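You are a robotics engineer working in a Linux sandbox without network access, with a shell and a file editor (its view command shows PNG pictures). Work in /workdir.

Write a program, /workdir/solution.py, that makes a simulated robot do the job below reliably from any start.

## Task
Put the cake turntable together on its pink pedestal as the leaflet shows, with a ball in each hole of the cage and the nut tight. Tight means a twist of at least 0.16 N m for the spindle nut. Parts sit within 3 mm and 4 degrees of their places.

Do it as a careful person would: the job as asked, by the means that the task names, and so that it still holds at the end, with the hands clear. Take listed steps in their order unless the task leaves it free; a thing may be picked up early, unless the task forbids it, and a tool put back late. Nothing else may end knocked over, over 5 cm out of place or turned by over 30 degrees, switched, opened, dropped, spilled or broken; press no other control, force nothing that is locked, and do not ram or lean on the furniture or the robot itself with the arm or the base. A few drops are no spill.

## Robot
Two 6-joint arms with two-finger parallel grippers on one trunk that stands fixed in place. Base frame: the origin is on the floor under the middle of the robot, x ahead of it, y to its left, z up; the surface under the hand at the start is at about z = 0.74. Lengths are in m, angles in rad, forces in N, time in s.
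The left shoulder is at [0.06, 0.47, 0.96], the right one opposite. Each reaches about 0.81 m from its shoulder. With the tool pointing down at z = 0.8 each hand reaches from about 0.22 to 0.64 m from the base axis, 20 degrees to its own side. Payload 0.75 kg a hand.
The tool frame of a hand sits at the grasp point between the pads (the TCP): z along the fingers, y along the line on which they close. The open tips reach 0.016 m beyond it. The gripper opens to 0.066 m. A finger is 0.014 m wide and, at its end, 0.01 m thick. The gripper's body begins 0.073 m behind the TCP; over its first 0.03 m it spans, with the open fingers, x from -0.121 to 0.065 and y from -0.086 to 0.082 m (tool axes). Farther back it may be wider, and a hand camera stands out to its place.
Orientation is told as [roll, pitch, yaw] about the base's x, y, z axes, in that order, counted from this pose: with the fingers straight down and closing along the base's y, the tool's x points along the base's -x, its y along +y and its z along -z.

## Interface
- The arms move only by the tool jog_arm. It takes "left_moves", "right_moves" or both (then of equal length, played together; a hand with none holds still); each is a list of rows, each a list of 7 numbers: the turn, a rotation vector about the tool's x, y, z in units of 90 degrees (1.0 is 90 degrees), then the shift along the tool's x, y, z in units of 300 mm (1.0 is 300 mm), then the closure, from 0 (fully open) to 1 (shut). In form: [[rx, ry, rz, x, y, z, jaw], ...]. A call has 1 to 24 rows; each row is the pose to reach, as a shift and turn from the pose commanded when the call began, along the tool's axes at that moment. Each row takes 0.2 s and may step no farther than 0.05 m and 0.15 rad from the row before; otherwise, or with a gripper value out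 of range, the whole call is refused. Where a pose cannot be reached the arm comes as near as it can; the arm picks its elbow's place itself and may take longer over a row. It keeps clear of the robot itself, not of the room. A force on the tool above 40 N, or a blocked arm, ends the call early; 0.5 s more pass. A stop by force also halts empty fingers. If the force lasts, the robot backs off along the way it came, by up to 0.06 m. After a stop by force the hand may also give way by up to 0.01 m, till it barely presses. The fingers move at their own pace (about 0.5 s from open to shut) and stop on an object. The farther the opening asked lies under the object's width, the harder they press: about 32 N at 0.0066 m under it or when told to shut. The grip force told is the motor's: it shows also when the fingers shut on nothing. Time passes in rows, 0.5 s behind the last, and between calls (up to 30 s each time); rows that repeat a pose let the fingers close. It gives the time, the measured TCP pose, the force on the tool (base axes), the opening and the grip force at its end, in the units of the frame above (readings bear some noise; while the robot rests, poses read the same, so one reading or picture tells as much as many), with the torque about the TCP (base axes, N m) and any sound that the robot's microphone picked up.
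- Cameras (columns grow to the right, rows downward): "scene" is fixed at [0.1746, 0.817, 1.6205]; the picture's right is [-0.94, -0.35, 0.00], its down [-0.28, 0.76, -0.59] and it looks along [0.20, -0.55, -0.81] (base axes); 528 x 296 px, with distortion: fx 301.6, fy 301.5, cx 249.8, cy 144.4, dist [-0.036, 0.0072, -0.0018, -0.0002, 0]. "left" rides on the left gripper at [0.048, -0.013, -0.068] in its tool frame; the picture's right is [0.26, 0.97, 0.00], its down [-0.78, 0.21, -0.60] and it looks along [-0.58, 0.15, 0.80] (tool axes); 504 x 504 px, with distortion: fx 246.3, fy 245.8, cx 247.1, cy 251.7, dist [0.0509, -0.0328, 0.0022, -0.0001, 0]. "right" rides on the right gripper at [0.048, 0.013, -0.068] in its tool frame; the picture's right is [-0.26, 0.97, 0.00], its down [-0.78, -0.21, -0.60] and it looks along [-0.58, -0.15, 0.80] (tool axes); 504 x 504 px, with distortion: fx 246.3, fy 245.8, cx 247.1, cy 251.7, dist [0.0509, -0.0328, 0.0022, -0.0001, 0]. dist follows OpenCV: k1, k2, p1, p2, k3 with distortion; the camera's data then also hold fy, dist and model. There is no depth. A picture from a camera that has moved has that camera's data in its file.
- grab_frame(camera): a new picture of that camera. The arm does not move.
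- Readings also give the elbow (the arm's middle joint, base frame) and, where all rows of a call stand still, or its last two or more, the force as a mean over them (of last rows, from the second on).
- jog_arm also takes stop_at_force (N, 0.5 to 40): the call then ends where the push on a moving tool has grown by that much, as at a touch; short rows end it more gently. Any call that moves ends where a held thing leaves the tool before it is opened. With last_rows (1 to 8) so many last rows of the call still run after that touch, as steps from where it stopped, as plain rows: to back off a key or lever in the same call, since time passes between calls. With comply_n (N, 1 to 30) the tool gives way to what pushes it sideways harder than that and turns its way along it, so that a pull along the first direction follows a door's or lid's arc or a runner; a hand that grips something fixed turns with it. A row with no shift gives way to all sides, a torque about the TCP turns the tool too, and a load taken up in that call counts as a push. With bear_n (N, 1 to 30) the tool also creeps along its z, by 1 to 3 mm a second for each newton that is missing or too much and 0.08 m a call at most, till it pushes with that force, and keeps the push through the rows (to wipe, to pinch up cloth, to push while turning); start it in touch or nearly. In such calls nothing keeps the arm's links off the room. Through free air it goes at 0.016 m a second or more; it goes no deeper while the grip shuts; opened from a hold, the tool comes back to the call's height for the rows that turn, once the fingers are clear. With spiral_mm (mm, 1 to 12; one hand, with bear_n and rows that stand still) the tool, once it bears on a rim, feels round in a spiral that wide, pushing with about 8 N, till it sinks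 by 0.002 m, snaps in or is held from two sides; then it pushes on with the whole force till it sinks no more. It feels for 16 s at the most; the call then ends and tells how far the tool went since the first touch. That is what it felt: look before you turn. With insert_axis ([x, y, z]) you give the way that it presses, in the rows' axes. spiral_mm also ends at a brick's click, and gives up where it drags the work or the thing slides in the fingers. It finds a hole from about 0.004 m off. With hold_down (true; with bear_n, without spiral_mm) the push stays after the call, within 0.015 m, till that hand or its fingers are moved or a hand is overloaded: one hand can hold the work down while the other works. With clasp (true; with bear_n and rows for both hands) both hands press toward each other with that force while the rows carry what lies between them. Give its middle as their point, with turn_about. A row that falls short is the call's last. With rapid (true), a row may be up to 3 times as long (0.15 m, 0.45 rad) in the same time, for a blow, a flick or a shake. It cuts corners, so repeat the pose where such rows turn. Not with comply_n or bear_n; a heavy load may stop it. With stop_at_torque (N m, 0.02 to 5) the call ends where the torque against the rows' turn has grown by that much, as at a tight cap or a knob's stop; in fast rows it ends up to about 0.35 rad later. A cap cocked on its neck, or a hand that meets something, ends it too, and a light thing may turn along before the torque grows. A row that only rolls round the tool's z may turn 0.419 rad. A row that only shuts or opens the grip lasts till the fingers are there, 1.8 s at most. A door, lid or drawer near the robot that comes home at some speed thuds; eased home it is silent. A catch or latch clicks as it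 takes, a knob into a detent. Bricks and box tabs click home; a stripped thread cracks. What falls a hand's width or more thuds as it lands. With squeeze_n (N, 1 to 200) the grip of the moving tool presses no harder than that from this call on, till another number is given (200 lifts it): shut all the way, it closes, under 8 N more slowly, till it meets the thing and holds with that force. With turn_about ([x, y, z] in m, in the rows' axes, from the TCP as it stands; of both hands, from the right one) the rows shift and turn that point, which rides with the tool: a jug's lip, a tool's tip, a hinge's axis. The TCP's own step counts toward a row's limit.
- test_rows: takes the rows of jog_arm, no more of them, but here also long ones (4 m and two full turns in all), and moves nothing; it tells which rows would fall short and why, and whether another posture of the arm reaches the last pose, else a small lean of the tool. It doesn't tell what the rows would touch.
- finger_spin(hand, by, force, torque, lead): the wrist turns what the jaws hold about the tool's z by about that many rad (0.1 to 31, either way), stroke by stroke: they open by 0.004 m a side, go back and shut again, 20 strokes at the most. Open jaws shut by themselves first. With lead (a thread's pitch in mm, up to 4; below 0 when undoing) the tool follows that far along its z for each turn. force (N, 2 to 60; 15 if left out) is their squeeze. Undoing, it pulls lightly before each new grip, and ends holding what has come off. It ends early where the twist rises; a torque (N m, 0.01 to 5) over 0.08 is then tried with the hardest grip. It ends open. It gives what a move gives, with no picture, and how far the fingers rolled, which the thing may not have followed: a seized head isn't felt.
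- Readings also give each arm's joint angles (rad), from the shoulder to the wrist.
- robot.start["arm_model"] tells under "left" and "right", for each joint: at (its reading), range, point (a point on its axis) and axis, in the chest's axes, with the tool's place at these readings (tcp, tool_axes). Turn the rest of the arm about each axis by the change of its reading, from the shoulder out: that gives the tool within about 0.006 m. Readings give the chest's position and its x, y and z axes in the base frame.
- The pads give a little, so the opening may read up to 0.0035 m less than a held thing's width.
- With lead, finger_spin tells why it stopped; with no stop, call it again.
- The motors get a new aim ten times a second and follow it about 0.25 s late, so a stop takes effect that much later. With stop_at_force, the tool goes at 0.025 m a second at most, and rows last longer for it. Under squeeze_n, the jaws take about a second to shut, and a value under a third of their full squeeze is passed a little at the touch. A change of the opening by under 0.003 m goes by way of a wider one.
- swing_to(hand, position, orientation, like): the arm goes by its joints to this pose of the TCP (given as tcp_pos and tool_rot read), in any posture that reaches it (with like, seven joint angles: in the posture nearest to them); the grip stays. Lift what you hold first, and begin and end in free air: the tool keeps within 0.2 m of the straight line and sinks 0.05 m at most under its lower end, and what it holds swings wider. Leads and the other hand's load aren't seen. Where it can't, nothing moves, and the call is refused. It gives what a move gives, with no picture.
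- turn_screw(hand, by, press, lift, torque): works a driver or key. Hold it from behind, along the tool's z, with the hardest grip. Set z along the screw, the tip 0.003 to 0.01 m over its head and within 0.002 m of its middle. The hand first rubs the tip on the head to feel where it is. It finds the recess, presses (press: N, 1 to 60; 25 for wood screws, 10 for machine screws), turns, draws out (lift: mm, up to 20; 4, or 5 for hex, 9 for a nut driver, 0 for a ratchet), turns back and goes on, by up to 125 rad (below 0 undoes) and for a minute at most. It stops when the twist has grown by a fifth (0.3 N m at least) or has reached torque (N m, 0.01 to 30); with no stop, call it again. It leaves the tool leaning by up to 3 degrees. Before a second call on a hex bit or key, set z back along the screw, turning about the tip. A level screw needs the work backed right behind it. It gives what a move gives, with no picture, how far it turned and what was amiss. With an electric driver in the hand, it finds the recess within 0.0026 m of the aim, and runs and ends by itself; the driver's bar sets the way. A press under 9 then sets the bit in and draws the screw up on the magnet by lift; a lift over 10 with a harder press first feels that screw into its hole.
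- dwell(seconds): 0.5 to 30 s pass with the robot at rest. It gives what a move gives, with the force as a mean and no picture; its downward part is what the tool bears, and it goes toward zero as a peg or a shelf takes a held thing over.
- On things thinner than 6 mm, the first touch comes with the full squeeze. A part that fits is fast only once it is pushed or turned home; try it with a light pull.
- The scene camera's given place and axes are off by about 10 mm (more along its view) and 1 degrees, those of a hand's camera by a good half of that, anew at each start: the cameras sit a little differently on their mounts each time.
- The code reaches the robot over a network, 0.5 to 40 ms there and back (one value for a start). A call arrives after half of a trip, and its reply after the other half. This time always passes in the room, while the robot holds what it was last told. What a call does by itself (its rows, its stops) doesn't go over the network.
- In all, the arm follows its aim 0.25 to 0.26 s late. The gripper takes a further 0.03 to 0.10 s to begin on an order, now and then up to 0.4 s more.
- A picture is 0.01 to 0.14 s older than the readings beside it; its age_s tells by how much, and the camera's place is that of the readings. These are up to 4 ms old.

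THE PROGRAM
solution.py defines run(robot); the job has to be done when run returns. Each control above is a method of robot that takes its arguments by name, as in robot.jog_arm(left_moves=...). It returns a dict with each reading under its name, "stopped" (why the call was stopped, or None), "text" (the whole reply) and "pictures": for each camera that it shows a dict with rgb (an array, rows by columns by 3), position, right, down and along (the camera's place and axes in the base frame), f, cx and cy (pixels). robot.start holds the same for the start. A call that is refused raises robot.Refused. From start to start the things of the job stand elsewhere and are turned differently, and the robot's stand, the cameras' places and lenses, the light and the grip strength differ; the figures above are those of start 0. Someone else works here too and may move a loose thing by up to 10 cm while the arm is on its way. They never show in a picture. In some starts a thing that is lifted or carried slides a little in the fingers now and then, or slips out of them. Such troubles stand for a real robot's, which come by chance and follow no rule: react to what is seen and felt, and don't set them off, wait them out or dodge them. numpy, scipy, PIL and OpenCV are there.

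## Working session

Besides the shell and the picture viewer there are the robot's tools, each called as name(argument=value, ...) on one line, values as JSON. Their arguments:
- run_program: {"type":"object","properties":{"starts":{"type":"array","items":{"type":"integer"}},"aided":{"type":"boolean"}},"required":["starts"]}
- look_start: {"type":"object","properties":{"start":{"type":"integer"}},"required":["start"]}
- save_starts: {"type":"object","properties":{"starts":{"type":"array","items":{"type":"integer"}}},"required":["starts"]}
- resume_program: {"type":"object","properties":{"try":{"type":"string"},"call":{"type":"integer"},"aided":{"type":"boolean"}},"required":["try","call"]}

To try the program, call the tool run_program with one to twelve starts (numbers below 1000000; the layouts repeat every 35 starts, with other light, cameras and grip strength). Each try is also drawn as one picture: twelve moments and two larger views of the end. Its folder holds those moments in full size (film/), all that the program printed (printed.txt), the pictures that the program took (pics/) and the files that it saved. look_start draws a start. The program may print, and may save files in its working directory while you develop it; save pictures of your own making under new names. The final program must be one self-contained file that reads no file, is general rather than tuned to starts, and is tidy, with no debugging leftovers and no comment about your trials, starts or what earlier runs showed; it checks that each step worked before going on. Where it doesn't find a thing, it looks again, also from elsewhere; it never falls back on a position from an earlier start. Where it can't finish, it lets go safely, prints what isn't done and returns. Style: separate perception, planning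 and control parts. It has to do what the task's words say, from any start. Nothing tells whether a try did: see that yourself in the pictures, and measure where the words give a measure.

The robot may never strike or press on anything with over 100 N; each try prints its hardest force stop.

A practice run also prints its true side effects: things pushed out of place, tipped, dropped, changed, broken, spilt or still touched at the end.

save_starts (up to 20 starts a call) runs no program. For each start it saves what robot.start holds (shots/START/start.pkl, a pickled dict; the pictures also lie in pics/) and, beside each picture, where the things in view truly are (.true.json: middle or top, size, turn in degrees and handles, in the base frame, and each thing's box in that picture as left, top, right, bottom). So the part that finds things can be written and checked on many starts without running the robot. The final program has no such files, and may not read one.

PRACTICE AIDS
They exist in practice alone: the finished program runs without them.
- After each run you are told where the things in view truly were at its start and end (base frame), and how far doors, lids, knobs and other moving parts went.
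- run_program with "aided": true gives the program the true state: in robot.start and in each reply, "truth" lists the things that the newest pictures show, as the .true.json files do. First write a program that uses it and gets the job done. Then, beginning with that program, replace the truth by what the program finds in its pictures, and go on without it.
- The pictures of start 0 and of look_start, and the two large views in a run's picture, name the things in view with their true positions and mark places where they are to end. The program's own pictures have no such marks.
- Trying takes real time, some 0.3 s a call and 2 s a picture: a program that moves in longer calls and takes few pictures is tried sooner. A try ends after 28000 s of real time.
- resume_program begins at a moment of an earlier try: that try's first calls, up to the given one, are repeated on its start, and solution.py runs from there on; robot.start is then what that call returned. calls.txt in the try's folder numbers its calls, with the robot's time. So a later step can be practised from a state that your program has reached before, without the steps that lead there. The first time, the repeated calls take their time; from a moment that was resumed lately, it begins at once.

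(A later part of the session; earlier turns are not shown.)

```bash
cd /workdir; cat src/b_perception.py
```

```text
# ======================================================================================================
# Perception
# ======================================================================================================

class Shape:
    """A part as the camera sees it: edges and round bodies about an origin in the middle of its foot.

    Bodies are cylinders (radius, bottom, top). A cue names the colour on the inner side of an outline;
    a hint names what must show near the part's middle for a spot to be worth a closer look.
    """

    def __init__(self, name, bodies=(), hint=None):
        self.name, self.bodies, self.hint = name, list(bodies), hint
        self.edges, self.walls, self.sphere = [], [], 0.0

    def edge(self, points, tangents, faces, cue, crease):
        """Edge points between two faces; they show as an outline, or also as a crease."""
        spread = [np.broadcast_to(np.array(item, float), np.shape(points)) for item in (points, tangents, *faces)]
        self.edges.append((*spread, cue, crease))
        return self

    def rim(self, radius, height, lid=1, cue=None, crease=False, hole=False, at=(0, 0), count=None):
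        around = compass(count or int(np.clip(radius * 1500, 20, 96)))
        return self.edge(np.r_[at, height] + radius * around, np.cross(UP, around),
                         (-around if hole else around, lid * UP), cue, crease)

    def drum(self, radius, bottom, top, cue=None, **options):
        if top - bottom > 0.6 * radius and not options:
            self.walls.append((radius, bottom, top, cue))
        return self.rim(radius, top, 1, cue, **options).rim(radius, bottom, -1, cue, **options)

    def bore(self, radius, height, at=(0, 0)):
        return self.rim(radius, height, crease=True, hole=True, at=at)

    def plate(self, radius, bottom, top, cue):
        return self.rim(radius, top, 1, cue, crease=True).rim(radius, bottom, -1, cue)

    def line(self, start, end, outward, cue=None, count=16):
        points = np.linspace(start, end, count)
        return self.edge(points, unit(points[-1] - points[0]), (outward, outward), cue, None)

    def ball(self, radius):
        self.sphere = radius
        return self

    def add(self, other, lift=0.0):
        """Takes in the edges of another part that stands higher by the lift."""
        self.edges += [(points + lift * UP, *rest) for points, *rest in other.edges]
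        self.walls += [(radius, bottom + lift, top + lift, cue) for radius, bottom, top, cue in other.walls]
        return self

    def outline(self, eye, every=1):
        """Yields points, unit steps outward across the sight line, which points show, and the cue."""
        eye = eye[..., None, :]
        for points, tangents, first, second, cue, crease in self.edges:
            points, tangents, first, second = (item[::every] for item in (points, tangents, first, second))
            sight = eye - points
            faces = (sight * first).sum(-1) > 0, (sight * second).sum(-1) > 0
            across = unit(np.cross(tangents, sight))
            across *= np.sign((across * (first + second)).sum(-1, keepdims=True) + 1e-9)
            shows = faces[0] | faces[1] if crease else faces[0] ^ faces[1]
            yield points + 0 * sight, across, shows | (crease is None), cue
        for radius, bottom, top, cue in self.walls:
            heights = np.linspace(bottom, top, int((top - bottom) / 0.0025) + 2)[1:-1][::every]
            graze = np.arccos(np.minimum(1, radius / (norm(eye[..., :2], axis=-1) + 1e-9)))
            angles = np.arctan2(eye[..., 1], eye[..., 0]) + graze * np.repeat([1, -1], len(heights))
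            across = np.stack([np.cos(angles), np.sin(angles), 0 * angles], -1)
            yield radius * across + np.tile(heights, 2)[:, None] * UP, across, graze + 0 * angles > 0.2, cue
        if self.sphere:
            sight, around = eye - self.sphere * UP, compass(32 // every)
            level = unit(np.cross(sight, [0.02, 0.03, 1.0]))
            across = around[:, :1] * level + around[:, 1:2] * np.cross(unit(sight), level)
            reach = self.sphere / np.sqrt(1 - self.sphere ** 2 / (sight ** 2).sum(-1, keepdims=True))
            yield self.sphere * UP + reach * across, across, np.ones(across.shape[:-1], bool), None

    def hides(self, points, eye, shrink=0.0006):
        """Which points lie behind one of the bodies."""
        sight, hidden = eye - points, np.zeros(points.shape[:-1], bool)
        climb = np.where(abs(sight[..., 2]) < 1e-9, 1e-9, sight[..., 2])
        nearest = -(points[..., :2] * sight[..., :2]).sum(-1) / ((sight[..., :2] ** 2).sum(-1) + 1e-12)
        for radius, bottom, top in self.bodies:
            ends = np.clip([(height - points[..., 2]) / climb for height in (bottom + shrink, top - shrink)], 0, 1)
            passing = points[..., :2] + np.clip(nearest, ends.min(0), ends.max(0))[..., None] * sight[..., :2]
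            hidden |= (ends[0] != ends[1]) & (norm(passing, axis=-1) < radius - shrink)
        return hidden

    @property
    def radius(self):
        return max((body[0] for body in self.bodies), default=0.15)

    @property
    def height(self):
        return max((body[2] for body in self.bodies), default=0.0)


# Heights above the pedestal's foot.
RACE, DISC_SEAT, PLATTER_SEAT, HUB_TOP, SHOULDER = 0.0543, 0.0733, 0.0786, 0.0943, 0.095
NUT_SEAT, NUT_START, THREAD_TOP = 0.0975, 0.1057, 0.109
PITCH = 0.00125
CAGE_PLATE, POCKETS = 0.008, 0.047 * compass(6)
SKIRT, SOCKET_DEPTH, RIM = 0.025, 0.034, np.array([-0.11, 0.0, 0.032])
TRAY_FLOOR, TRAY_RIM, TRAY_HALF, POST_SPOT = 0.004, 0.012, np.array([0.17, 0.14]), np.array([0.045, 0.0, 0.004])
LEAFLET_HALF, LEAFLET_TOP = 0.21, np.array([0.193, 0.0, 0.265])
WORK_AREA = np.array([[0.2, -0.55], [0.78, 0.95]])

BASE = Shape("base").rim(0.085, 0.0078, cue="pink", crease=True)
PEDESTAL = Shape("pedestal", [(0.085, 0, 0.0078), (0.0645, 0.047, RACE), (0.005, RACE, THREAD_TOP)])
PEDESTAL.add(BASE).rim(0.06425, RACE, cue="grey", crease=True)
BUSH = Shape("bush", [(0.009, 0, 0.041)], "brass").drum(0.009, 0.0005, 0.0402, "yellow")
CAGE = Shape("cage", [(0.064, 0.003, CAGE_PLATE), (0.0147, 0, 0.018)]).plate(0.064, 0.003, CAGE_PLATE, "green")
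CAGE_HOLES = Shape("holes", CAGE.bodies).add(CAGE)
for pocket in POCKETS:
    CAGE_HOLES.bore(0.0101, CAGE_PLATE, pocket[:2])
CAGE.bore(0.0095, 0.018)
BALL = Shape("ball", [(0.0095, 0, 0.019)], "glint").ball(0.0095)
DISC = Shape("disc", [(0.064, 0, 0.0053), (0.02, 0.0053, 0.021)]).drum(0.064, 0, 0.0053, "dark").bore(0.0094, 0.021)
NUT = Shape("nut", [(0.014, 0, 0.0115), (0.0122, 0.0115, 0.013)], "brass").drum(0.0137, 0.001, 0.0114, "yellow")
NUT.bore(0.0042, 0.013)
PLATTER = Shape("platter", [(0.0343, 0, SKIRT), (0.11, SKIRT, 0.039)]).rim(0.11, 0.039, cue="white", crease=True)
PLATTER_SIDE = Shape("platter's side", [(0.0343, 0, SOCKET_DEPTH), (0.11, SOCKET_DEPTH, 0.039)])
PLATTER_SIDE.rim(0.11, 0.039, crease=True, count=300).rim(0.11, SKIRT, -1, crease=True, count=300)
PLATTER_SIDE.rim(0.0343, 0, -1, crease=True).walls.append((0.0343, 0, SKIRT, None))
POST = Shape("post", [(0.02, 0, 0.06)])


def tray_shape():
    shape = Shape("tray")
    for normal in compass(4):
        middle, along = np.r_[TRAY_HALF, 0] * normal + TRAY_RIM * UP, np.r_[TRAY_HALF - 0.025, 0] * np.cross(UP, normal)
        shape.line(middle - along, middle + along, normal, "grey", 24)
    return shape


def leaflet_shape():
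    half = np.array([0, LEAFLET_HALF, 0])
    shape = Shape("leaflet").line(-half, half, -LEAFLET_TOP, "white", 40)
    return shape.line(half, half + LEAFLET_TOP / 2, half, "white").line(-half, LEAFLET_TOP / 2 - half, -half, "white")


TRAY, LEAFLET = tray_shape(), leaflet_shape()

FINGER_TIP, FINGER_FRONT, FINGER_BACK = 0.0152, 0.008, -0.0016


def finger_corners(side, width):
    """A finger's two corners at the tip, and the ways in which its outline runs back from them."""
    near, far = (np.array([x, side * width / 2, FINGER_TIP]) for x in (FINGER_FRONT, FINGER_BACK))
    return near, far, np.array([0.209, side * 0.414, -1]), np.array([-0.350, side * 0.0953, -1])


def fingers_shape(width):
    shape = Shape("fingers")
    for side in (1, -1):
        near, far, near_way, far_way = finger_corners(side, width)
        back = near + [0, side * 0.0026, 0]
        shape.line(0.85 * near + 0.15 * far, 0.15 * near + 0.85 * far, [0, -side, 1], "dark", 8)
        shape.line(far + 0.003 * far_way, far + 0.05 * far_way, [-1, -side, 0], "dark", 24)
        shape.line(back + 0.003 * near_way, back + 0.036 * near_way, [1, side * 0.3, 1], "dark", 20)
    return shape


@dataclass(eq=False)
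class Thing:
    """Something in the room, where it was last seen, and whether it is built into the turntable."""
    shape: Shape
    place: np.ndarray
    fitted: bool = False

    @property
    def spot(self):
        return self.place[:3, 3]

    def hides(self, points, eye):
        inward = inv(self.place)
        return self.shape.hides(apply(inward, points), apply(inward, eye), -0.0015)

    def distance(self, points, footprint=False):
        """How far the points are from it, or from the ground that it takes up."""
        x, y, z = np.moveaxis(apply(inv(self.place), points), -1, 0)
        if self.shape is LEAFLET:
            slope = unit(LEAFLET_TOP)
            return np.max([z * slope[0] - x * slope[2], abs(y) - LEAFLET_HALF, z - LEAFLET_TOP[2]], 0)
        if self.shape is TRAY:
            beyond = np.stack([abs(x), abs(y)], -1) - TRAY_HALF + 0.02
            outside = norm(np.maximum(beyond, 0), axis=-1) + np.minimum(beyond.max(-1), 0) - 0.02
            rim = np.maximum(abs(outside + 0.004) - 0.004, z - TRAY_RIM)
            return rim if footprint else np.minimum(rim, np.maximum(outside, z - TRAY_FLOOR + 0.004))
        if footprint:
            return np.hypot(x, y) - self.shape.bodies[0][0]
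        gaps = [(np.hypot(x, y) - radius, np.maximum(bottom - z, z - top)) for radius, bottom, top in self.shape.bodies]
        return np.min([np.hypot(*np.maximum(gap, 0)) + np.minimum(np.maximum(*gap), 0) for gap in gaps], 0)


def sample(image, pixels):
    flat = np.asarray(pixels, np.float32).reshape(-1, 2)
    rows = np.concatenate([flat, np.zeros((256 - len(flat) % 256, 2), np.float32)]).reshape(-1, 256, 2)
    values = cv2.remap(image, rows, None, cv2.INTER_LINEAR, borderMode=cv2.BORDER_REPLICATE)
    return values.reshape(-1, *image.shape[2:])[:len(flat)].reshape(pixels.shape[:-1] + image.shape[2:])


class Camera:
    """A hand's camera: its lens, where it truly sits on the hand, and its colour cast."""

    WOOD = np.array([1.0, 0.775, 0.5])

    def __init__(self, shot, chain, joints):
        self.chain = chain
        self.focus, self.centre = np.array([shot["f"], shot["fy"]]), np.array([shot["cx"], shot["cy"]])
        self.distortion = np.array(shot["dist"], float)
        self.told = inv(chain.forward(joints)) @ self.place_of(shot)
        self.mount = self.by_fingers = self.told
        self.gains = np.ones(3, np.float32)

    @staticmethod
    def place_of(shot):
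        axes = np.array([shot["right"], shot["down"], shot["along"]]).T
        return pose(shot["position"], Rotation.from_matrix(axes).as_matrix())

    def project(self, points):
        depth = np.maximum(points[..., 2], 1e-4)
        x, y = points[..., 0] / depth, points[..., 1] / depth
        k1, k2, p1, p2, k3 = self.distortion
        square = np.minimum(x * x + y * y, 2.5)
        radial = 1 + square * (k1 + square * (k2 + square * k3))
        radial, mixed = radial + 2 * np.clip(p1 * y + p2 * x, -0.1, 0.1), square[..., None] * [p2, p1]
        return (np.stack([x * radial, y * radial], -1) + mixed) * self.focus + self.centre

    def balance(self, images):
        """Sets the gains so that the table's wood has the same hue in every light."""
        colours = np.concatenate([image[:220:4, ::4].reshape(-1, 3) for image in images]).astype(float)
        colours = colours[(colours[:, 0] > 50) & (colours[:, 0] < 245)]
        hues = colours / colours[:, :1]
        wood = (hues[:, 2] < 0.72 * hues[:, 1]) & (hues[:, 2] > 0.15) & (hues[:, 1] > 0.5) & (hues[:, 1] < 0.9)
        if wood.sum() > 200:
            self.gains = (self.WOOD / np.median(hues[wood], 0)).astype(np.float32)


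class Picture:
    """A picture of a hand's camera, with the arm's posture and what the hand itself covers."""

    def __init__(self, camera, shot, width):
        self.camera, self.raw, self.width = camera, shot["rgb"], width
        self.joints = camera.chain.inverse(camera.place_of(shot) @ inv(camera.told))
        self.forget()

    def forget(self):
        """Drops what was worked out with an earlier calibration."""
        self.layers = {}

    @property
    def tool(self):
        return self.camera.chain.true_pose(self.joints)

    @property
    def place(self):
        return self.tool @ self.camera.mount

    def layer(self, name):
        """The colours, a colour cue, or the pixels in which the room cannot be seen."""
        if name not in self.layers:
            self.layers[name] = np.float32(self.covered() if name == "covered" else self.tint(name))
        return self.layers[name]

    def tint(self, name):
        if name == "colour":
            return cv2.GaussianBlur(self.raw.astype(np.float32) * self.camera.gains, (0, 0), 0.7)
        colour = self.layer("colour")
        red, green, blue = cv2.split(colour)
        light = (red + green + blue) / 3 + 8
        if name == "pink":
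            return np.clip(((red + blue) / 2 - green) / light * 5, 0, 1)
        if name == "green":
            return np.log(np.maximum(green - np.maximum(red, blue), 0) + 0.1 * light + 3) * 0.7
        if name == "yellow":
            glare = np.clip(np.minimum(np.minimum(red, green / self.camera.gains[1]) - 215, green - blue) / 20, 0, 1)
            return np.maximum(3 * glare, 5 * (np.minimum(green, red * 0.95) - blue) / (green + 6))
        if name == "brass":
            return cv2.dilate(self.layer("yellow"), np.ones((15, 15))) > 2.5
        if name == "glint":
            peaks = cv2.morphologyEx(np.log(light), cv2.MORPH_TOPHAT, np.ones((11, 11)))
            return cv2.dilate(peaks, np.ones((21, 21))) > 0.12
        if name == "grey":
            return np.clip(1.4 - (red - np.minimum(green, blue)) / light * 3, 0, 1)
        if name == "white":
            return 2 * np.log(blue + 8)
        return -2 * np.log(light)

    def covered(self):
        mask = np.ones(self.raw.shape[:2], np.uint8)
        mask[4:-4, 4:-4] = 0
        for side in (1, -1):
            near, far, near_way, far_way = finger_corners(side, self.width)
            back = near + [0, side * 0.0026, 0]
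            chain = [far + length * far_way for length in (0.075, 0.06, 0.04, 0.02, 0)] + [near]
            chain += [back + length * near_way for length in (0, 0.015, 0.03)]
            pixels = self.camera.project(apply(inv(self.camera.mount), np.array(chain)))
            edge = np.sign(pixels[-1, 0] - pixels[5, 0]) * 2000
< truncated lines 300-442 >
...ne)[0]))


def search(shape, pictures, level, things=(), around=None, least=0.25, rotation=np.eye(3)):
    """Places where the pictures together show such a part, as (score, pose), best first.

    The level is the height of the part's lowest point; around is a middle and how far from it to look."""
    low, high = WORK_AREA if around is None else (around[0][:2] - around[1], around[0][:2] + around[1])
    step = 0.008 if shape.radius > 0.03 else 0.002 if (high - low).max() > 0.05 else 0.001
    level += shape.height / 2 if rotation[2, 2] > 0.5 else shape.radius
    middles = np.stack(np.meshgrid(*map(np.arange, low, high, [step] * 2), level), -1).reshape(-1, 3)
    for thing in things:
        middles = middles[thing.distance(middles) > 0.6 * min(shape.radius, shape.height / 2)]
    spots, (total, weights) = middles - shape.height / 2 * rotation[:, 2], np.zeros((2, len(middles)))
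    for picture in pictures:
        place = picture.place
        ranges = norm(middles - place[:3, 3], axis=1)
        pixels = picture.camera.project(apply(inv(place), middles))
        keep = np.flatnonzero((abs(pixels - picture.camera.centre) < 290).all(1) & (ranges < 0.52))
        if shape.hint:
            keep = keep[picture.clear(pixels[keep])]
        for thing in things:
            keep = keep[~thing.hides(middles[keep], place[:3, 3])]
        weight = 1 / np.maximum(ranges, 0.2) ** 2
        if shape.hint:
            near = sample(picture.layer(shape.hint), pixels[keep]) > 0.5
            weights[keep[~near]] += weight[keep[~near]]
            keep = keep[near]
        for some in (keep[first:first + 8000] for first in range(0, len(keep), 8000)):
            score, showing = (ball_likeness if shape.sphere else outline_likeness)(shape, picture, spots[some], rotation)
            counts = weight[some] * showing * (showing > 0.4)
            total[some] += score * counts
            weights[some] += counts
    scores, found = total / (weights + 2), []
    while len(found) < 12 and len(spots) and scores.max() > least:
        near = norm(spots - spots[scores.argmax()], axis=1) < 1.7 * shape.radius
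        crest = np.maximum(scores - 0.8 * scores.max(), 0) * near
        found.append((scores.max(), pose(crest @ spots / crest.sum(), rotation)))
        scores[near] = -1
    return found


def calibrate_mount(camera, pictures):
    """Finds where the camera sits on the hand from the outline of the open fingers."""
    still = Picture.__new__(Picture)
    still.camera, still.joints, still.width = camera, pictures[0].joints, pictures[0].width
    still.raw, still.layers = np.sort([picture.raw for picture in pictures], 0)[len(pictures) * 3 // 4], {}
    shape, camera.mount = fingers_shape(still.width), camera.told
    fits = [fit(shape, still.tool @ pose(offset), [still], [0.006] * 3 + [0.008] * 3, (30, 20, 12, 7, 4, 3, 2, 2))
            for offset in [(0, 0, 0), (0.008, 0, 0), (-0.008, 0, 0), (0, 0, 0.01), (0, 0, -0.01)]]
    best = max(fits, key=lambda found: found.count)
    camera.mount = camera.by_fingers = inv(best.place) @ still.tool @ camera.told
    return best


def sight(shape, picture, level):
    """A large part in one picture, fitted so loosely that the arm's errors do not matter; or None."""
    best = None
    for _, guess in search(shape, [picture], level)[:2]:
        found = fit(shape, guess, [picture], [0.02, 0.02, 0.015, 0.07, 0.07, 1e-4], (12, 8, 5, 3, 2, 2))
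        fair = found.place[2, 2] > 0.98 and abs(found.place[2, 3] - level) < 0.04
        if fair and found.share > 0.72 and found.count > 55 and (best is None or found.count > best.count):
            best = found
    return best


def calibrate_arms(cameras, sightings, levels, slack=0.0006):
    """Finds the joints' errors that make all sightings of the large parts agree.

    A sighting is a picture, a shape, its pose in the camera's frame, and the weight of that pose.
    Returns where the parts stand.
    """
    size = 18 * len(cameras)
    shapes = list(dict.fromkeys(shape for _, shape, _, _ in sightings))
    spots = [np.median([(picture.place @ seen)[:3, 3] for picture, other, seen, _ in sightings if other is shape], 0)
             for shape in shapes]
    start = np.r_[np.zeros(size), np.ravel([[*spot[:2], levels[shape][0]] for shape, spot in zip(shapes, spots)])]
    doubt = np.r_[np.tile(np.repeat([0.01, 0.045, 0.003, 0.005, slack, 0.002], 3), len(cameras)),
                  np.ravel([[0.1, 0.1, levels[shape][1]] for shape in shapes])]
    noise = np.diag(np.square([0.0003, 0.0003, 0.0004, 0.003, 0.003]))
    whiten = [inv(np.linalg.cholesky(inv(weight[:5, :5] + np.eye(5)) + noise)) for *_, weight in sightings]
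    backs = [inv(seen) for _, _, seen, _ in sightings]

    def misses(values):
        arms = dict(zip(cameras, values[:size].reshape(-1, 18)))
        places, views, rows = values[size:].reshape(-1, 3), {}, []
        for (picture, shape, _, _), back, scale in zip(sightings, backs, whiten):
            if picture not in views:
                camera, own = picture.camera, arms[picture.camera]
                views[picture] = inv(camera.chain.true_pose(picture.joints, own[:12]) @ twist(own[12:]) @ camera.by_fingers)
            error = back @ views[picture]
            rows.append(scale @ np.r_[apply(error, places[shapes.index(shape)]), -error[1, 2], error[0, 2]])
        return np.array(rows)

    values, trust = start, np.ones(len(sightings))
    for limit in (40, 12, 5, 3):
        values = least_squares(lambda x: np.r_[(misses(x) * trust[:, None]).ravel(), (x - start) / doubt], values,
                               x_scale=doubt, method="lm", max_nfev=3 * len(values)).x
        bad = norm(misses(values), axis=1)
        trust = 1 / (1 + (bad / limit) ** 2)
    for camera, own in zip(cameras, values[:size].reshape(-1, 18)):
        camera.chain.errors, camera.mount = own[:12], twist(own[12:]) @ camera.by_fingers
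    return dict(zip(shapes, values[size:].reshape(-1, 3)))


def floor_at(spot, things):
    """The height of the table or tray under a spot."""
    trays = [thing for thing in things if thing.shape is TRAY]
    on_tray = any((abs(apply(inv(tray.place), spot)[:2]) < TRAY_HALF).all() for tray in trays)
    return TABLE + TRAY_FLOOR * on_tray


def fit_held(shape, held, picture):
    """A part's pose between the fingers, or None if the picture does not show it there."""
    if shape is PLATTER:
        pinch = pose(RIM)
        guesses = [held @ pinch @ pose(rotation=rot_y(droop) @ rot_z(swing)) @ inv(pinch) @ pose(rotation=rot_z(-swing))
                   for droop in np.arange(-2, 3) * 0.07 for swing in (-0.08, 0, 0.08)]
        shape, doubt = PLATTER_SIDE, [0.005] * 3 + [0.06, 0.06, 1e-4]
    else:
        guesses, doubt = [held], [0.002] * 3 + ([1e-4] * 3 if shape is BALL else [0.06, 0.06, 1e-4])
    found = max((fit(shape, picture.tool @ guess, [picture], doubt, (12, 8, 5, 3, 2, 2)) for guess in guesses),
                key=lambda option: option.count)
    return inv(picture.tool) @ found.place if found.share > 0.45 else None


class Room:
    """The things on the table, as the pictures have shown them."""

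    LANDMARKS = {PEDESTAL: (TABLE, 0.0003), CAGE: (TABLE + TRAY_FLOOR, 0.002), DISC: (TABLE + TRAY_FLOOR, 0.002),
                 PLATTER: (TABLE + 0.017, 0.02)}  # the height of each one's foot, and how sure that is
    LIKENESS = {BALL: 0.42, BUSH: 0.5, NUT: 0.5}  # the least score that makes a spot worth a visit

    def __init__(self):
        self.things, self.sightings, self.false_spots = [], [], []
        self.filled = [False] * len(POCKETS)

    def loose(self, shape):
        return [thing for thing in self.things if thing.shape is shape and not thing.fitted]

    def built_in(self, shape):
        return next((thing for thing in self.things if thing.shape is shape and thing.fitted), None)

    def besides(self, *things):
        return [thing for thing in self.things if thing not in things]

    def on_axis(self, height):
        return self.built_in(PEDESTAL).spot + height * UP

    def pocket(self, index):
        return apply(self.built_in(CAGE).place, POCKETS[index])

    def note_landmarks(self, pictures):
        for picture, (shape, (level, _)) in itertools.product(pictures, self.LANDMARKS.items()):
            found = sight(shape, picture, level)
            if found:
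                self.sightings.append((picture, shape, inv(picture.place) @ found.place, found.weight))

    def sighted(self, shape):
        """Roughly where a landmark has been seen, or None."""
        spots = [(picture.place @ seen)[:3, 3] for picture, other, seen, _ in self.sightings if other is shape]
        return np.median(spots, 0) if spots else None

    def furnish(self, cameras, pictures):
        """Calibrates the arms on the landmarks, then finds all the rest in the pictures."""
        spots = calibrate_arms(cameras, self.sightings, self.LANDMARKS)
        self.things = [Thing(shape, pose(spot), shape is PEDESTAL) for shape, spot in spots.items()]
        for picture in pictures:
            picture.forget()
        for shape, count, around in ((LEAFLET, 1, (np.array([0.7, 0.2]), np.array([0.2, 0.4]))), (TRAY, 2, None)):
            for _, guess in search(shape, pictures, TABLE, around=around, least=0.45)[:count]:
                found = fit(shape, guess, pictures, [0.01, 0.01, 1e-4, 1e-4, 1e-4, 0.05], blockers=self.things)
                self.things.append(Thing(shape, found.place))
        for shape in (PLATTER, DISC, CAGE, BUSH, NUT):
            if not self.loose(shape):
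                self.find(shape, pictures)
        for tray, platter in itertools.product(self.loose(TRAY), self.loose(PLATTER)):
            if norm(tray.spot - platter.spot) < 0.2:
                self.things.append(Thing(POST, tray.place @ pose(POST_SPOT)))
        self.find(BALL, pictures, most=len(POCKETS))

    def find(self, shape, pictures, around=None, most=1):
        """Searches the pictures for loose parts of a kind; True if it adds any."""
        others = [thing for thing in self.things if not (shape is PLATTER and thing.shape is POST)]
        levels = (TABLE + 0.002, TABLE + 0.03) if shape is PLATTER else (TABLE + 0.002,)
        least, options = self.LIKENESS.get(shape, 0.4), []
        for score, place in (option for level in levels for option in search(shape, pictures, level, others, around, least)):
            options.append((score - 0.1 * sum(norm(place[:3, 3] - spot) < 0.01 for spot in self.false_spots), place))
        best = [place for score, place in sorted(options, key=lambda option: -option[0])[:most] if score > least]
        for place in best:
            if shape.radius > 0.03:
                place = fit(shape, place, pictures, [0.006, 0.006, 0.004, 0.02, 0.02, 1e-4], blockers=others).place
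            else:
                place[2, 3] = floor_at(place[:3, 3], self.things)
            self.things.append(Thing(shape, place))
        return bool(best)

    def refit(self, thing, picture, height_doubt=0.001):
        """Measures a part anew from close by; False if it is not there."""
        shape, place = thing.shape, thing.place
        if shape.radius < 0.03 and not thing.fitted:
            spots = search(shape, [picture], thing.spot[2], around=(thing.spot, 0.012), least=0.45)
            if not spots:
                return False
            place = spots[0][1]
        if shape is not BALL:
            doubt = [0.003, 0.003, height_doubt, 10 * height_doubt, 10 * height_doubt, 1e-4]
            reaches = (5, 3, 2, 2) if shape.radius < 0.03 else (12, 8, 5, 3, 2, 2)
            found = fit(shape, place, [picture], doubt, reaches, self.besides(thing))
            if found.share < 0.45 or found.count < 10:
                return False
            place = found.place
        thing.place = place
        return True

    def stack_shape(self):
        """The turntable as far as it is built: its base and the topmost wide part show best."""
        stack = [(thing.shape, thing.spot[2] - self.on_axis(0)[2]) for thing in self.things
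                 if thing.fitted and thing.shape is not BALL]
        shape = Shape("turntable", [(radius, bottom + lift, top + lift)
                                    for part, lift in stack for radius, bottom, top in part.bodies])
        part, lift = max((item for item in stack if item[0].radius > 0.03), key=lambda item: item[1])
        return shape.add(part) if part is PEDESTAL else shape.add(BASE).add(part, lift)

    def move_stack(self, spot):
        shift = spot - self.on_axis(0)
        for thing in self.things:
            if thing.fitted:
                thing.place = shifted(thing.place, shift)

    def refit_stack(self, picture, blockers=()):
        """Measures the turntable anew if enough of it shows; False if it is plainly not where it was."""
        others = [thing for thing in self.things if not thing.fitted or thing.shape is BALL] + list(blockers)
        found = fit(self.stack_shape(), pose(self.on_axis(0)), [picture], [0.003, 0.003, 0.0015, 0.01, 0.01, 1e-4],
                    (12, 8, 5, 3, 2, 2), others)
        if found.count >= 20 and found.share > 0.45:
            self.move_stack(apply(found.place, HUB_TOP * UP) - HUB_TOP * UP)
        return found.share > 0.25 or found.visible < 30

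    def find_stack(self, pictures):
        shape = self.stack_shape()
        for _, guess in search(shape, pictures, TABLE, around=(self.on_axis(0), 0.15), least=0.3)[:1]:
            self.move_stack(fit(shape, guess, pictures, [0.006, 0.006, 0.001, 0.005, 0.005, 1e-4]).place[:3, 3])

    def inspect_cage(self, picture, blockers=()):
        """Finds how the cage is turned and which of its pockets hold a ball; False if it does not show."""
        cage, eye = self.built_in(CAGE), picture.place[:3, 3]
        balls = [thing for thing in self.things if thing.shape is BALL and thing.fitted]
        blockers = [self.built_in(BUSH), self.built_in(PEDESTAL), *blockers]
        fits = [fit(CAGE_HOLES, pose(cage.spot, cage.place[:3, :3] @ rot_z(turn)), [picture],
                    [0.003, 0.003, 0.001, 0.01, 0.01, 0.08], blockers=blockers) for turn in np.arange(-3, 4) * 0.15]
        found = max(fits, key=lambda option: option.count)
        if found.share < 0.45 or found.count < 30:
            return False
        self.move_stack(found.place[:3, 3] - RACE * UP)
        cage.place = pose(cage.spot, rot_z(np.arctan2(found.place[1, 0], found.place[0, 0])))
        for index in range(len(POCKETS)):
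            rough = roughness(picture, self.pocket(index))
            core = self.pocket(index) + 0.008 * UP + 0.005 * compass(6)
            if rough is not None and not any(blocker.hides(core, eye).any() for blocker in blockers):
                self.filled[index] = bool(rough > 0.12)
        self.things = self.besides(*balls) + [Thing(BALL, pose(self.pocket(index)), True)
                                              for index in np.flatnonzero(self.filled)]
        return True
```

```bash
cd /workdir; sed -n 298,445p src/b_perception.py
```

```text
            pixels = self.camera.project(apply(inv(self.camera.mount), np.array(chain)))
            edge = np.sign(pixels[-1, 0] - pixels[5, 0]) * 2000
            rise = min(0, (pixels[-1, 1] - pixels[-2, 1]) / abs(pixels[-1, 0] - pixels[-2, 0]))
            corners = [pixels[-1] + [edge, 2000 * rise], [edge, 2000], [pixels[0, 0], 2000]]
            cv2.fillPoly(mask, [np.int32(np.vstack([pixels, corners]).round())], 1)
        return cv2.dilate(mask, np.ones((7, 7), np.uint8))

    def clear(self, pixels):
        return sample(self.layer("covered"), pixels) < 0.5

    def trace(self, pixels, normals, cue, reach):
        """How far along each normal the best edge lies, in pixels, and whether there is one."""
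        steps = np.arange(-reach - 2, reach + 2.01, 0.5)
        lines = pixels[:, None] + steps[:, None] * normals[:, None]
        colours, steps = sample(self.layer("colour"), lines), steps[4:-4]
        slope = norm(colours[:, 5:-3] - colours[:, 3:-5], axis=2)
        score = slope / np.sqrt(colours[:, 4:-4].mean(2) + 10) * np.exp(-0.7 * (steps / reach) ** 2)
        if cue:
            level = sample(self.layer(cue), lines)
            score *= np.clip(3 * (level[:, :-8] - level[:, 8:]) - 0.15, 0, 1)
        score[:, 1:-1] *= (slope[:, 1:-1] >= slope[:, 2:]) & (slope[:, 1:-1] > slope[:, :-2])
        score[:, [0, -1]] = 0
        rows, best = np.arange(len(pixels)), np.clip(score.argmax(1), 1, len(steps) - 2)
        before, peak, after = (slope[rows, best + step] for step in (-1, 0, 1))
        fine = np.clip(0.25 * (before - after) / np.minimum(before - 2 * peak + after, -1e-6), -0.5, 0.5)
        return steps[best] + fine, score[rows, best] > 0.3


@dataclass
class Fit:
    """Where a shape was found; the share of its visible outline that lies on edges tells how surely."""
    place: np.ndarray
    count: int
    visible: int
    weight: np.ndarray

    @property
    def share(self):
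        return self.count / max(self.visible, 1)


def measure(shape, place, picture, reach, blockers):
    """The outline's misses in pixels, how they change with the shape's pose, and which have an edge."""
    relative = inv(picture.place) @ place
    eye, parts = inv(relative)[:3, 3], [(np.zeros(0), np.zeros((0, 6)), np.zeros(0, bool))]
    for points, across, shows, cue in shape.outline(eye):
        pixels = picture.camera.project(apply(relative, points))
        shows = shows & (bool(shape.sphere) | ~shape.hides(points, eye))
        if shape.name != "fingers":
            shows &= picture.clear(pixels)
        for blocker in blockers:
            shows &= ~blocker.hides(apply(place, points), apply(place, eye))
        if not shows.any():
            continue
        points, across, pixels = points[shows], across[shows], pixels[shows]
        moved = picture.camera.project(apply(relative, points[:, None] + 1e-5 * np.eye(3)))
        flow = (moved - pixels[:, None]) / 1e-5
        along = np.einsum("ni,nij->nj", np.cross(across, eye - points), flow)
        normals = unit(along[:, ::-1] * [1, -1])
        normals *= np.sign(np.einsum("ni,nij,nj->n", across, flow, normals))[:, None]
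        pull = np.einsum("nij,nj->ni", flow, normals)
        misses, found = picture.trace(pixels, normals, cue, reach)
        parts.append((misses, np.c_[pull, np.cross(points, pull)], found))
    return [np.concatenate(column) for column in zip(*parts)]


def fit(shape, guess, pictures, doubt, reaches=(8, 5, 3, 2), blockers=()):
    """Moves the shape from a guess, uncertain by doubt in its own six axes, onto the pictures' edges."""
    place, prior = guess, np.diag(1 / np.square(doubt))
    for reach in reaches:
        misses, slopes, found = map(np.concatenate, zip(*(measure(shape, place, picture, reach, blockers)
                                                          for picture in pictures)))
        drift, step = untwist(inv(guess) @ place), np.zeros(6)
        for scale in reach * np.array([1, 0.5, 0.3, 0.2, 0.2]):
            trust = found / (1 + ((misses - slopes @ step) / scale) ** 2) / max(1, reach / 2) ** 2
            weight = slopes.T @ (slopes * trust[:, None])
            step = np.linalg.solve(weight + prior, slopes.T @ (trust * misses) - prior @ drift)
        place = place @ twist(step)
    hits = found & (abs(misses - slopes @ step) < 0.8)
    return Fit(place, int(hits.sum()), len(hits), weight)


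def outline_likeness(shape, picture, spots, rotation):
    """For each spot: how well the colours on both sides of the outline fit, and how much of it shows."""
    place = picture.place
    eyes, inward = np.float32((place[:3, 3] - spots) @ rotation), np.float32(rotation.T @ place[:3, :3])
    total, seen, whole = np.zeros((3, len(spots)))
    for points, across, shows, cue in shape.outline(eyes, 2):
        sight, offset = points - eyes[:, None], across * (0.002 if shape.radius < 0.03 else 0.007)
        inner, outer = (picture.camera.project((sight + way * offset) @ inward) for way in (-1, 1))
        clear = shows & picture.clear(inner) & picture.clear(outer)
        if cue:
            contrast = sample(picture.layer(cue), inner) - sample(picture.layer(cue), outer)
            total += (np.clip(contrast / 0.7, -1, 1) * clear).sum(1)
            seen, whole = seen + clear.sum(1), whole + shows.sum(1)
    return total / np.maximum(seen, 1), seen / np.maximum(whole, 1)


def ball_rings(picture, spots, rings, count):
    """Pixels on rings about each ball; the inner ones follow the core, in which it mirrors the room."""
    inward, radius = inv(picture.place), BALL.sphere
    sight = apply(inward, spots + radius * UP)
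    level, middle = unit(np.cross(sight, [0, 1, 0])), picture.camera.project(sight)
    axes = [(picture.camera.project(sight + radius * way) - picture.camera.project(sight - radius * way)) / 2
            for way in (level, np.cross(unit(sight), level))]
    rise = picture.camera.project(apply(inward, spots + 1.2 * radius * UP)) - middle
    rings = np.array(rings)[:, None, None]
    around = np.einsum("rai,inj->nraj", rings * compass(count)[:, :2], np.array(axes))
    return middle[:, None, None] + around + rise[:, None, None] * (rings < 0.8)


def ball_likeness(shape, picture, spots, rotation):
    """A steel ball shows as a grey core with a glint, closed all round and not part of any bright line."""
    pixels = ball_rings(picture, spots, (0.15, 0.35, 0.55, 0.75, 0.95, 1.2, 1.5), 16)
    colours = sample(picture.layer("colour"), pixels) + 8
    logs, light = np.log(colours), np.log(colours.mean(-1))
    blue, core = logs[..., 2] - logs[..., 0], np.sort(light[:, :3].reshape(len(spots), -1))
    peak = core[:, -3:].mean(1)

    def line_through(rings):
        return rings.max(1).reshape(-1, 2, 8).min(1).max(1)

    glint = np.minimum(peak - np.maximum(core[:, :24].mean(1), np.sort(light[:, 3])[:, -5]), 0.6)
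    closed = np.log(np.sort(norm(np.diff(logs[:, 1:6], axis=1), axis=-1).sum(1))[:, :3].mean(1) + 0.05)
    lone = np.clip(peak - line_through(light[:, 4:6]), -0.2, 0.5)
    grey = np.clip(blue[:, :3].mean((1, 2)) - line_through(blue[:, 5:]), -0.2, 0.4)
    tinted = np.minimum(abs(logs[:, :3] @ [-0.5, 1, -0.5]).mean((1, 2)), 0.2)
    shade = np.clip(np.median(light[:, 5:], (1, 2)) - np.median(light[:, 3:5], (1, 2)), -0.3, 0.2)
    score = 0.4 * glint + 0.37 * closed + 1.15 * lone + 0.65 * grey - 5.5 * tinted + shade + 0.04
    if np.median(norm(spots - picture.place[:3, 3], axis=1)) < 0.18:
        rim = np.log(sample(picture.layer("colour"), ball_rings(picture, spots, (0.9, 1.05, 1.2), 32)) + 8)
        steps = norm(np.diff(rim, axis=1), axis=-1)
        score = 0.4 * score + 0.8 * np.clip(10 * steps[:, 0] - 15 * steps[:, 1], -0.3, 1).mean(1)
    return np.maximum(score, 0), picture.clear(pixels).mean((1, 2)) ** 3


def roughness(picture, spot):
    """How mottled a pocket looks: a ball mirrors the room, the bare race is plain. None if it is hidden."""
    pixels = ball_rings(picture, spot[None] - 0.002 * UP, (0.15, 0.3, 0.45, 0.6), 16).reshape(-1, 2)
    colours = sample(picture.layer("colour"), pixels)
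    steel = colours[:, 1] < 1.15 * np.maximum(colours[:, 0], colours[:, 2])
    if not picture.clear(pixels).all() or steel.sum() < 25:
        return None
    light, plane = np.log(colours[steel].mean(1) + 8), np.c_[pixels - pixels.mean(0), np.ones(len(pixels))][steel]
    return np.median(abs(light - plane @ np.linalg.lstsq(plane, light, rcond=None)[0]))


def search(shape, pictures, level, things=(), around=None, least=0.25, rotation=np.eye(3)):
```

```bash
cd /workdir; grep -n STEP runs/021_start27/dev.txt | tail -5; sed -n '/STEP 11/,$p' runs/021_start27/dev.txt | cut -c1-200
```

```text
366:299 STEP 10 the disc
400:326 STEP 11 starting the nut
426:346 STEP 12 tightening the nut
468:393 STEP 13 the platter
507:435 STEP 14
326 STEP 11 starting the nut
327   l move [316.0, 493.3, 813.2] lean 0.00 miss [-0.1, -0.5, -1.0] w 44.3 
328   fit nut [316.0, 494.0, 740.5] moved [-0.3, -0.3, 0.5] tilt [-0.6, -0.1] 0.708 34
329   l move [317.0, 494.1, 783.7] lean 0.00 miss [-0.9, -0.0, -1.0] w 44.3 
330   fit nut [315.5, 493.8, 740.8] moved [-0.5, -0.1, 0.3] tilt [-1.9, -0.6] 0.667 32
331   l move [316.5, 493.9, 767.4] lean 0.00 miss [-2.0, 0.2, -1.2] w 44.3 
332   l move [316.5, 493.9, 759.0] lean 0.00 miss [-1.7, 0.1, 0.5] w 44.3 
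333   l jaw 0 w 26.9 32.7 
334   l move [316.5, 493.9, 799.0] lean 0.00 miss [1.5, -0.1, 2.8] w 26.9 
336   l move [486.6, 355.3, 898.8] lean 0.00 miss [-2.0, 0.9, 0.1] w 26.9 
337   fit nut [483.1, 356.8, 880.3] moved [-1.0, -0.0, 0.4] tilt [12.8, 38.3] 0.647 22
337   held nut [-1.5, 0.7, 18.3] [-22.3, -37.1, -999.1] at [483.1, 356.8, 880.3] [12.8, 38.3]
337   fit turntable [486.6, 356.2, 741.6] moved [0.6, 0.5, 0.5] tilt [-3.0, -12.4] 0.85 96
338   l move [487.9, 354.3, 881.0] lean 0.00 miss [-0.4, 0.2, 0.2] w 26.9 
339   fit nut [486.7, 354.7, 863.4] moved [0.4, -0.4, 0.6] tilt [4.5, 33.9] 0.647 22
339   held nut [-1.0, 0.7, 17.8] [-16.7, -32.6, -999.3] at [486.7, 354.7, 863.4] [4.5, 33.9]
339   fit turntable [486.6, 356.2, 741.6] moved [0.2, 1.2, -0.0] tilt [-5.9, -10.7] 0.837 87
340   l move [487.2, 354.9, 873.4] lean 0.00 miss [0.2, 0.0, -0.7] w 26.9 
341   l move [487.2, 354.9, 870.4] lean 0.00 miss [-0.8, 0.3, 0.5] w 26.9 
342   l move [487.2, 354.9, 863.6] lean 0.00 miss [0.1, 0.9, 0.2] w 26.9 
343   roll -2.700 -> -2.693 wind 0.08 0.04 [487.6, 355.9, 862.0] 
344   l jaw 0.044 w 43.9 0.0 
345   l move [487.2, 354.9, 908.6] lean 0.00 miss [-2.5, 1.7, 0.6] w 43.9 
346   fit turntable [486.8, 355.6, 741.5] moved [0.8, 0.4, -0.1] tilt [-4.6, -1.2] 0.933 111
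346   fit nut [487.4, 355.6, 845.2] moved [1.0, 0.1, -0.7] tilt [21.4, 30.0] 0.667 32
346 cpu 0.932
346 STEP 12 tightening the nut
349   l move [485.6, 356.2, 889.2] lean 0.00 miss [1.1, 0.9, 2.7] w 37.7 
350   fit turntable [486.6, 356.0, 741.5] moved [0.2, 0.5, 0.0] tilt [-3.7, -9.3] 0.955 105
350   fit nut [487.8, 355.3, 845.5] moved [1.5, 0.2, -0.5] tilt [-2.1, -0.3] 0.583 28
351   l move [487.0, 356.0, 875.7] lean 0.00 miss [0.1, 1.0, 0.9] w 37.7 
352   l move [487.0, 356.0, 867.7] lean 0.00 miss [-1.0, 1.3, -0.5] w 37.7 
353   l move [487.0, 356.0, 863.7] lean 0.00 miss [0.6, -0.0, -0.1] w 37.7 
354   l jaw 0 w 26.8 18.7 
355   roll -2.700 -> -2.686 wind 0.08 0.02 [487.5, 356.9, 862.3] 
357   l jaw 0.038 w 37.7 0.0 
358   roll 2.700 -> 2.697 wind -0.05 0.05 [486.0, 356.7, 860.5] 
359   l jaw 0 w 26.6 18.9 
360   roll -2.700 -> -2.690 wind 0.05 0.03 [485.7, 355.9, 859.2] 
362   l jaw 0.038 w 37.6 0.0 
363   roll 2.700 -> 2.693 wind -0.08 0.03 [483.7, 356.1, 856.9] 
364   l jaw 0 w 26.9 18.5 
365   roll -2.700 -> -2.683 wind 0.10 0.08 [484.8, 355.6, 856.1] 
367   l jaw 0.038 w 37.6 0.0 
368   roll 2.700 -> 2.697 wind -0.05 -0.05 [484.1, 356.3, 855.6] 
369   l jaw 0 w 27.2 18.6 
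370   roll -2.700 -> -2.686 wind 0.08 0.0 [484.4, 355.7, 855.3] 
372   l jaw 0.038 w 37.6 0.1 
373   roll 2.700 -> 2.698 wind -0.04 -0.02 [484.7, 356.2, 855.3] 
374   l jaw 0 w 27.0 18.2 
375   roll -2.700 -> -2.686 wind 0.08 0.1 [485.4, 356.0, 854.8] 
377   l jaw 0.038 w 38.1 0.1 
378   roll 2.700 -> 2.698 wind -0.04 0.02 [484.4, 356.2, 853.8] 
379   l jaw 0 w 26.8 18.4 
380   roll -2.700 -> -2.672 wind 0.19 0.15 [484.8, 355.8, 853.4] 
382   l jaw 0.038 w 37.9 0.1 
383   roll 2.700 -> 2.693 wind -0.08 -0.03 [483.5, 356.1, 851.3] 
384   l jaw 0 w 26.6 18.2 
385   roll -2.700 -> 2.433 wind 0.00 -0.25 [484.6, 357.5, 851.8] stopped in row 3 (left hand): the torque grew by the amount asked; the commanded pose is now the measured one
387   l jaw 0 w 26.3 32.2 
388   roll 2.423 -> 2.466 wind 0.30 -0.09 [483.1, 357.2, 852.6] 
389   roll 2.413 -> 2.466 wind 0.37 -0.06 [483.3, 357.1, 853.5] 
390   roll 2.466 -> 2.506 wind 0.28 -0.14 [483.1, 356.3, 853.5] 
391   l jaw 0.038 w 38.5 0.0 
392   l move [487.0, 356.0, 892.2] lean 0.00 miss [0.8, -1.4, 7.7] w 38.5 
393   fit turntable [483.5, 354.7, 741.6] moved [-2.8, -0.4, 0.1] tilt [-2.2, -8.1] 0.926 112
393   fit nut [484.6, 353.4, 838.9] moved [1.4, -0.5, -0.2] tilt [4.2, 4.2] 0.679 19
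393 cpu 0.481
393 STEP 13 the platter
395   l move [407.4, 772.4, 954.7] lean 0.00 miss [-15.2, -5.3, 2.0] w 38.5 
396   fit platter [407.4, 772.6, 745.4] moved [-0.0, 0.3, -0.3] tilt [-4.0, -2.5] 1.0 68
398   l move [384.3, 646.1, 842.8] lean 1.12 miss [-8.4, -5.2, -0.1] w 66.2 
399   l move [384.3, 646.1, 822.8] lean 1.12 miss [-8.0, -5.2, 2.3] w 66.2 
400   l move [384.3, 646.1, 812.8] lean 1.12 miss [-2.7, -2.5, 1.6] w 66.2 
401   fit platter's side [407.6, 771.3, 744.5] moved [0.2, -1.4, -0.9] tilt [1.7, -1.8] 0.938 288
402   l move [387.4, 658.7, 804.7] lean 1.12 miss [-0.4, -2.5, -2.7] w 66.2 
403   l move [393.5, 688.0, 790.3] lean 1.12 miss [-2.0, -2.1, -0.1] w 65.6 
404   l jaw 0 w 23.4 33.0 
405   l move [394.8, 694.5, 830.2] lean 1.52 miss [-2.4, 0.5, -3.8] w 13.6 
407   l move [393.9, 690.0, 836.2] lean 1.60 miss [-4.4, 0.7, -4.1] w 13.6 
409   l move [393.2, 686.7, 843.1] lean 1.66 miss [-3.4, 0.4, -4.1] w 13.6 
411   l move [392.0, 681.1, 853.5] lean 1.78 miss [-3.6, 0.2, -4.6] w 13.6 
413   held platter [1.6, -61.1, 79.6] [0.3, 958.4, 285.4] at [403.8, 769.4, 804.4] [23.8, 89.7]
414   l move [390.2, 679.1, 911.8] lean 1.86 miss [-5.1, 2.3, -2.7] w 13.6 
415   l move [398.8, 313.2, 911.8] lean 1.86 miss [4.3, -3.0, 1.8] w 13.6 
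416   held platter [1.4, -61.1, 79.1] [0.8, 958.4, 285.4] at [485.0, 353.7, 877.2] [3.0, 2.5]
416   fit turntable [481.9, 354.0, 739.8] moved [-1.4, 0.1, -1.9] tilt [4.5, -2.8] 0.853 29
417   l move [398.2, 313.3, 900.1] lean 1.86 miss [4.5, -3.3, 1.7] w 13.6 
418   l move [398.2, 313.3, 894.1] lean 1.86 miss [3.3, -1.9, 2.1] w 13.7 
419   held platter [1.5, -61.2, 79.1] [0.1, 958.4, 285.5] at [484.4, 353.4, 859.7] [-8.5, 12.7]
419   fit turntable [481.6, 355.1, 739.8] moved [-0.7, 1.3, 0.1] tilt [-1.7, 0.3] 0.8 28
420   l move [397.4, 314.7, 886.2] lean 1.86 miss [0.9, -0.3, -0.4] w 13.7 
421   l move [397.4, 314.7, 878.2] lean 1.86 miss [-0.8, -0.6, 0.1] w 13.7 
422   l move [397.4, 314.7, 874.2] lean 1.86 miss [-1.1, -0.4, 0.6] w 13.7 
423   held platter [1.5, -61.3, 79.2] [2.5, 957.8, 287.4] at [480.5, 354.3, 838.2] [4.0, 0.3]
424   l move [397.2, 314.5, 866.0] lean 1.86 miss [0.0, -1.6, 1.3] w 13.7 
425   l move [397.2, 314.5, 860.0] lean 1.86 miss [-0.3, -1.3, -0.0] w 13.7 
426   l move [397.8, 314.8, 857.1] lean 1.83 miss [0.3, -0.2, 1.3] w 13.6 
427   held platter [2.2, -63.4, 77.7] [-7.4, 952.1, 305.7] at [480.5, 355.0, 816.8] [49.4, 13.1]
428   l move [398.0, 314.5, 851.5] lean 1.67 miss [-0.2, 0.0, 1.8] w 13.6 
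429   held platter [2.0, -46.8, 88.2] [-12.7, 989.9, 140.9] at [481.2, 355.3, 815.7] [40.2, 5.1]
430   l jaw 0.038 w 37.5 0.0 
431   l move [339.0, 287.3, 851.5] lean 1.67 miss [51.0, 24.2, 2.8] w 37.5 
432   l move [339.0, 287.3, 911.5] lean 1.67 miss [52.2, 21.2, 3.9] w 37.8 
434   l move [481.4, 355.1, 1027.4] lean 0.00 miss [48.8, 26.7, 4.4] w 37.7 
435   fit platter [483.7, 354.8, 820.1] moved [2.3, -0.4, 1.7] tilt [-18.7, 5.7] 1.0 57
435 cpu 6.705
435 STEP 14
436   l move [320.0, 500.0, 970.0] lean 0.00 miss [44.9, 21.0, 1.9] w 37.7 
```

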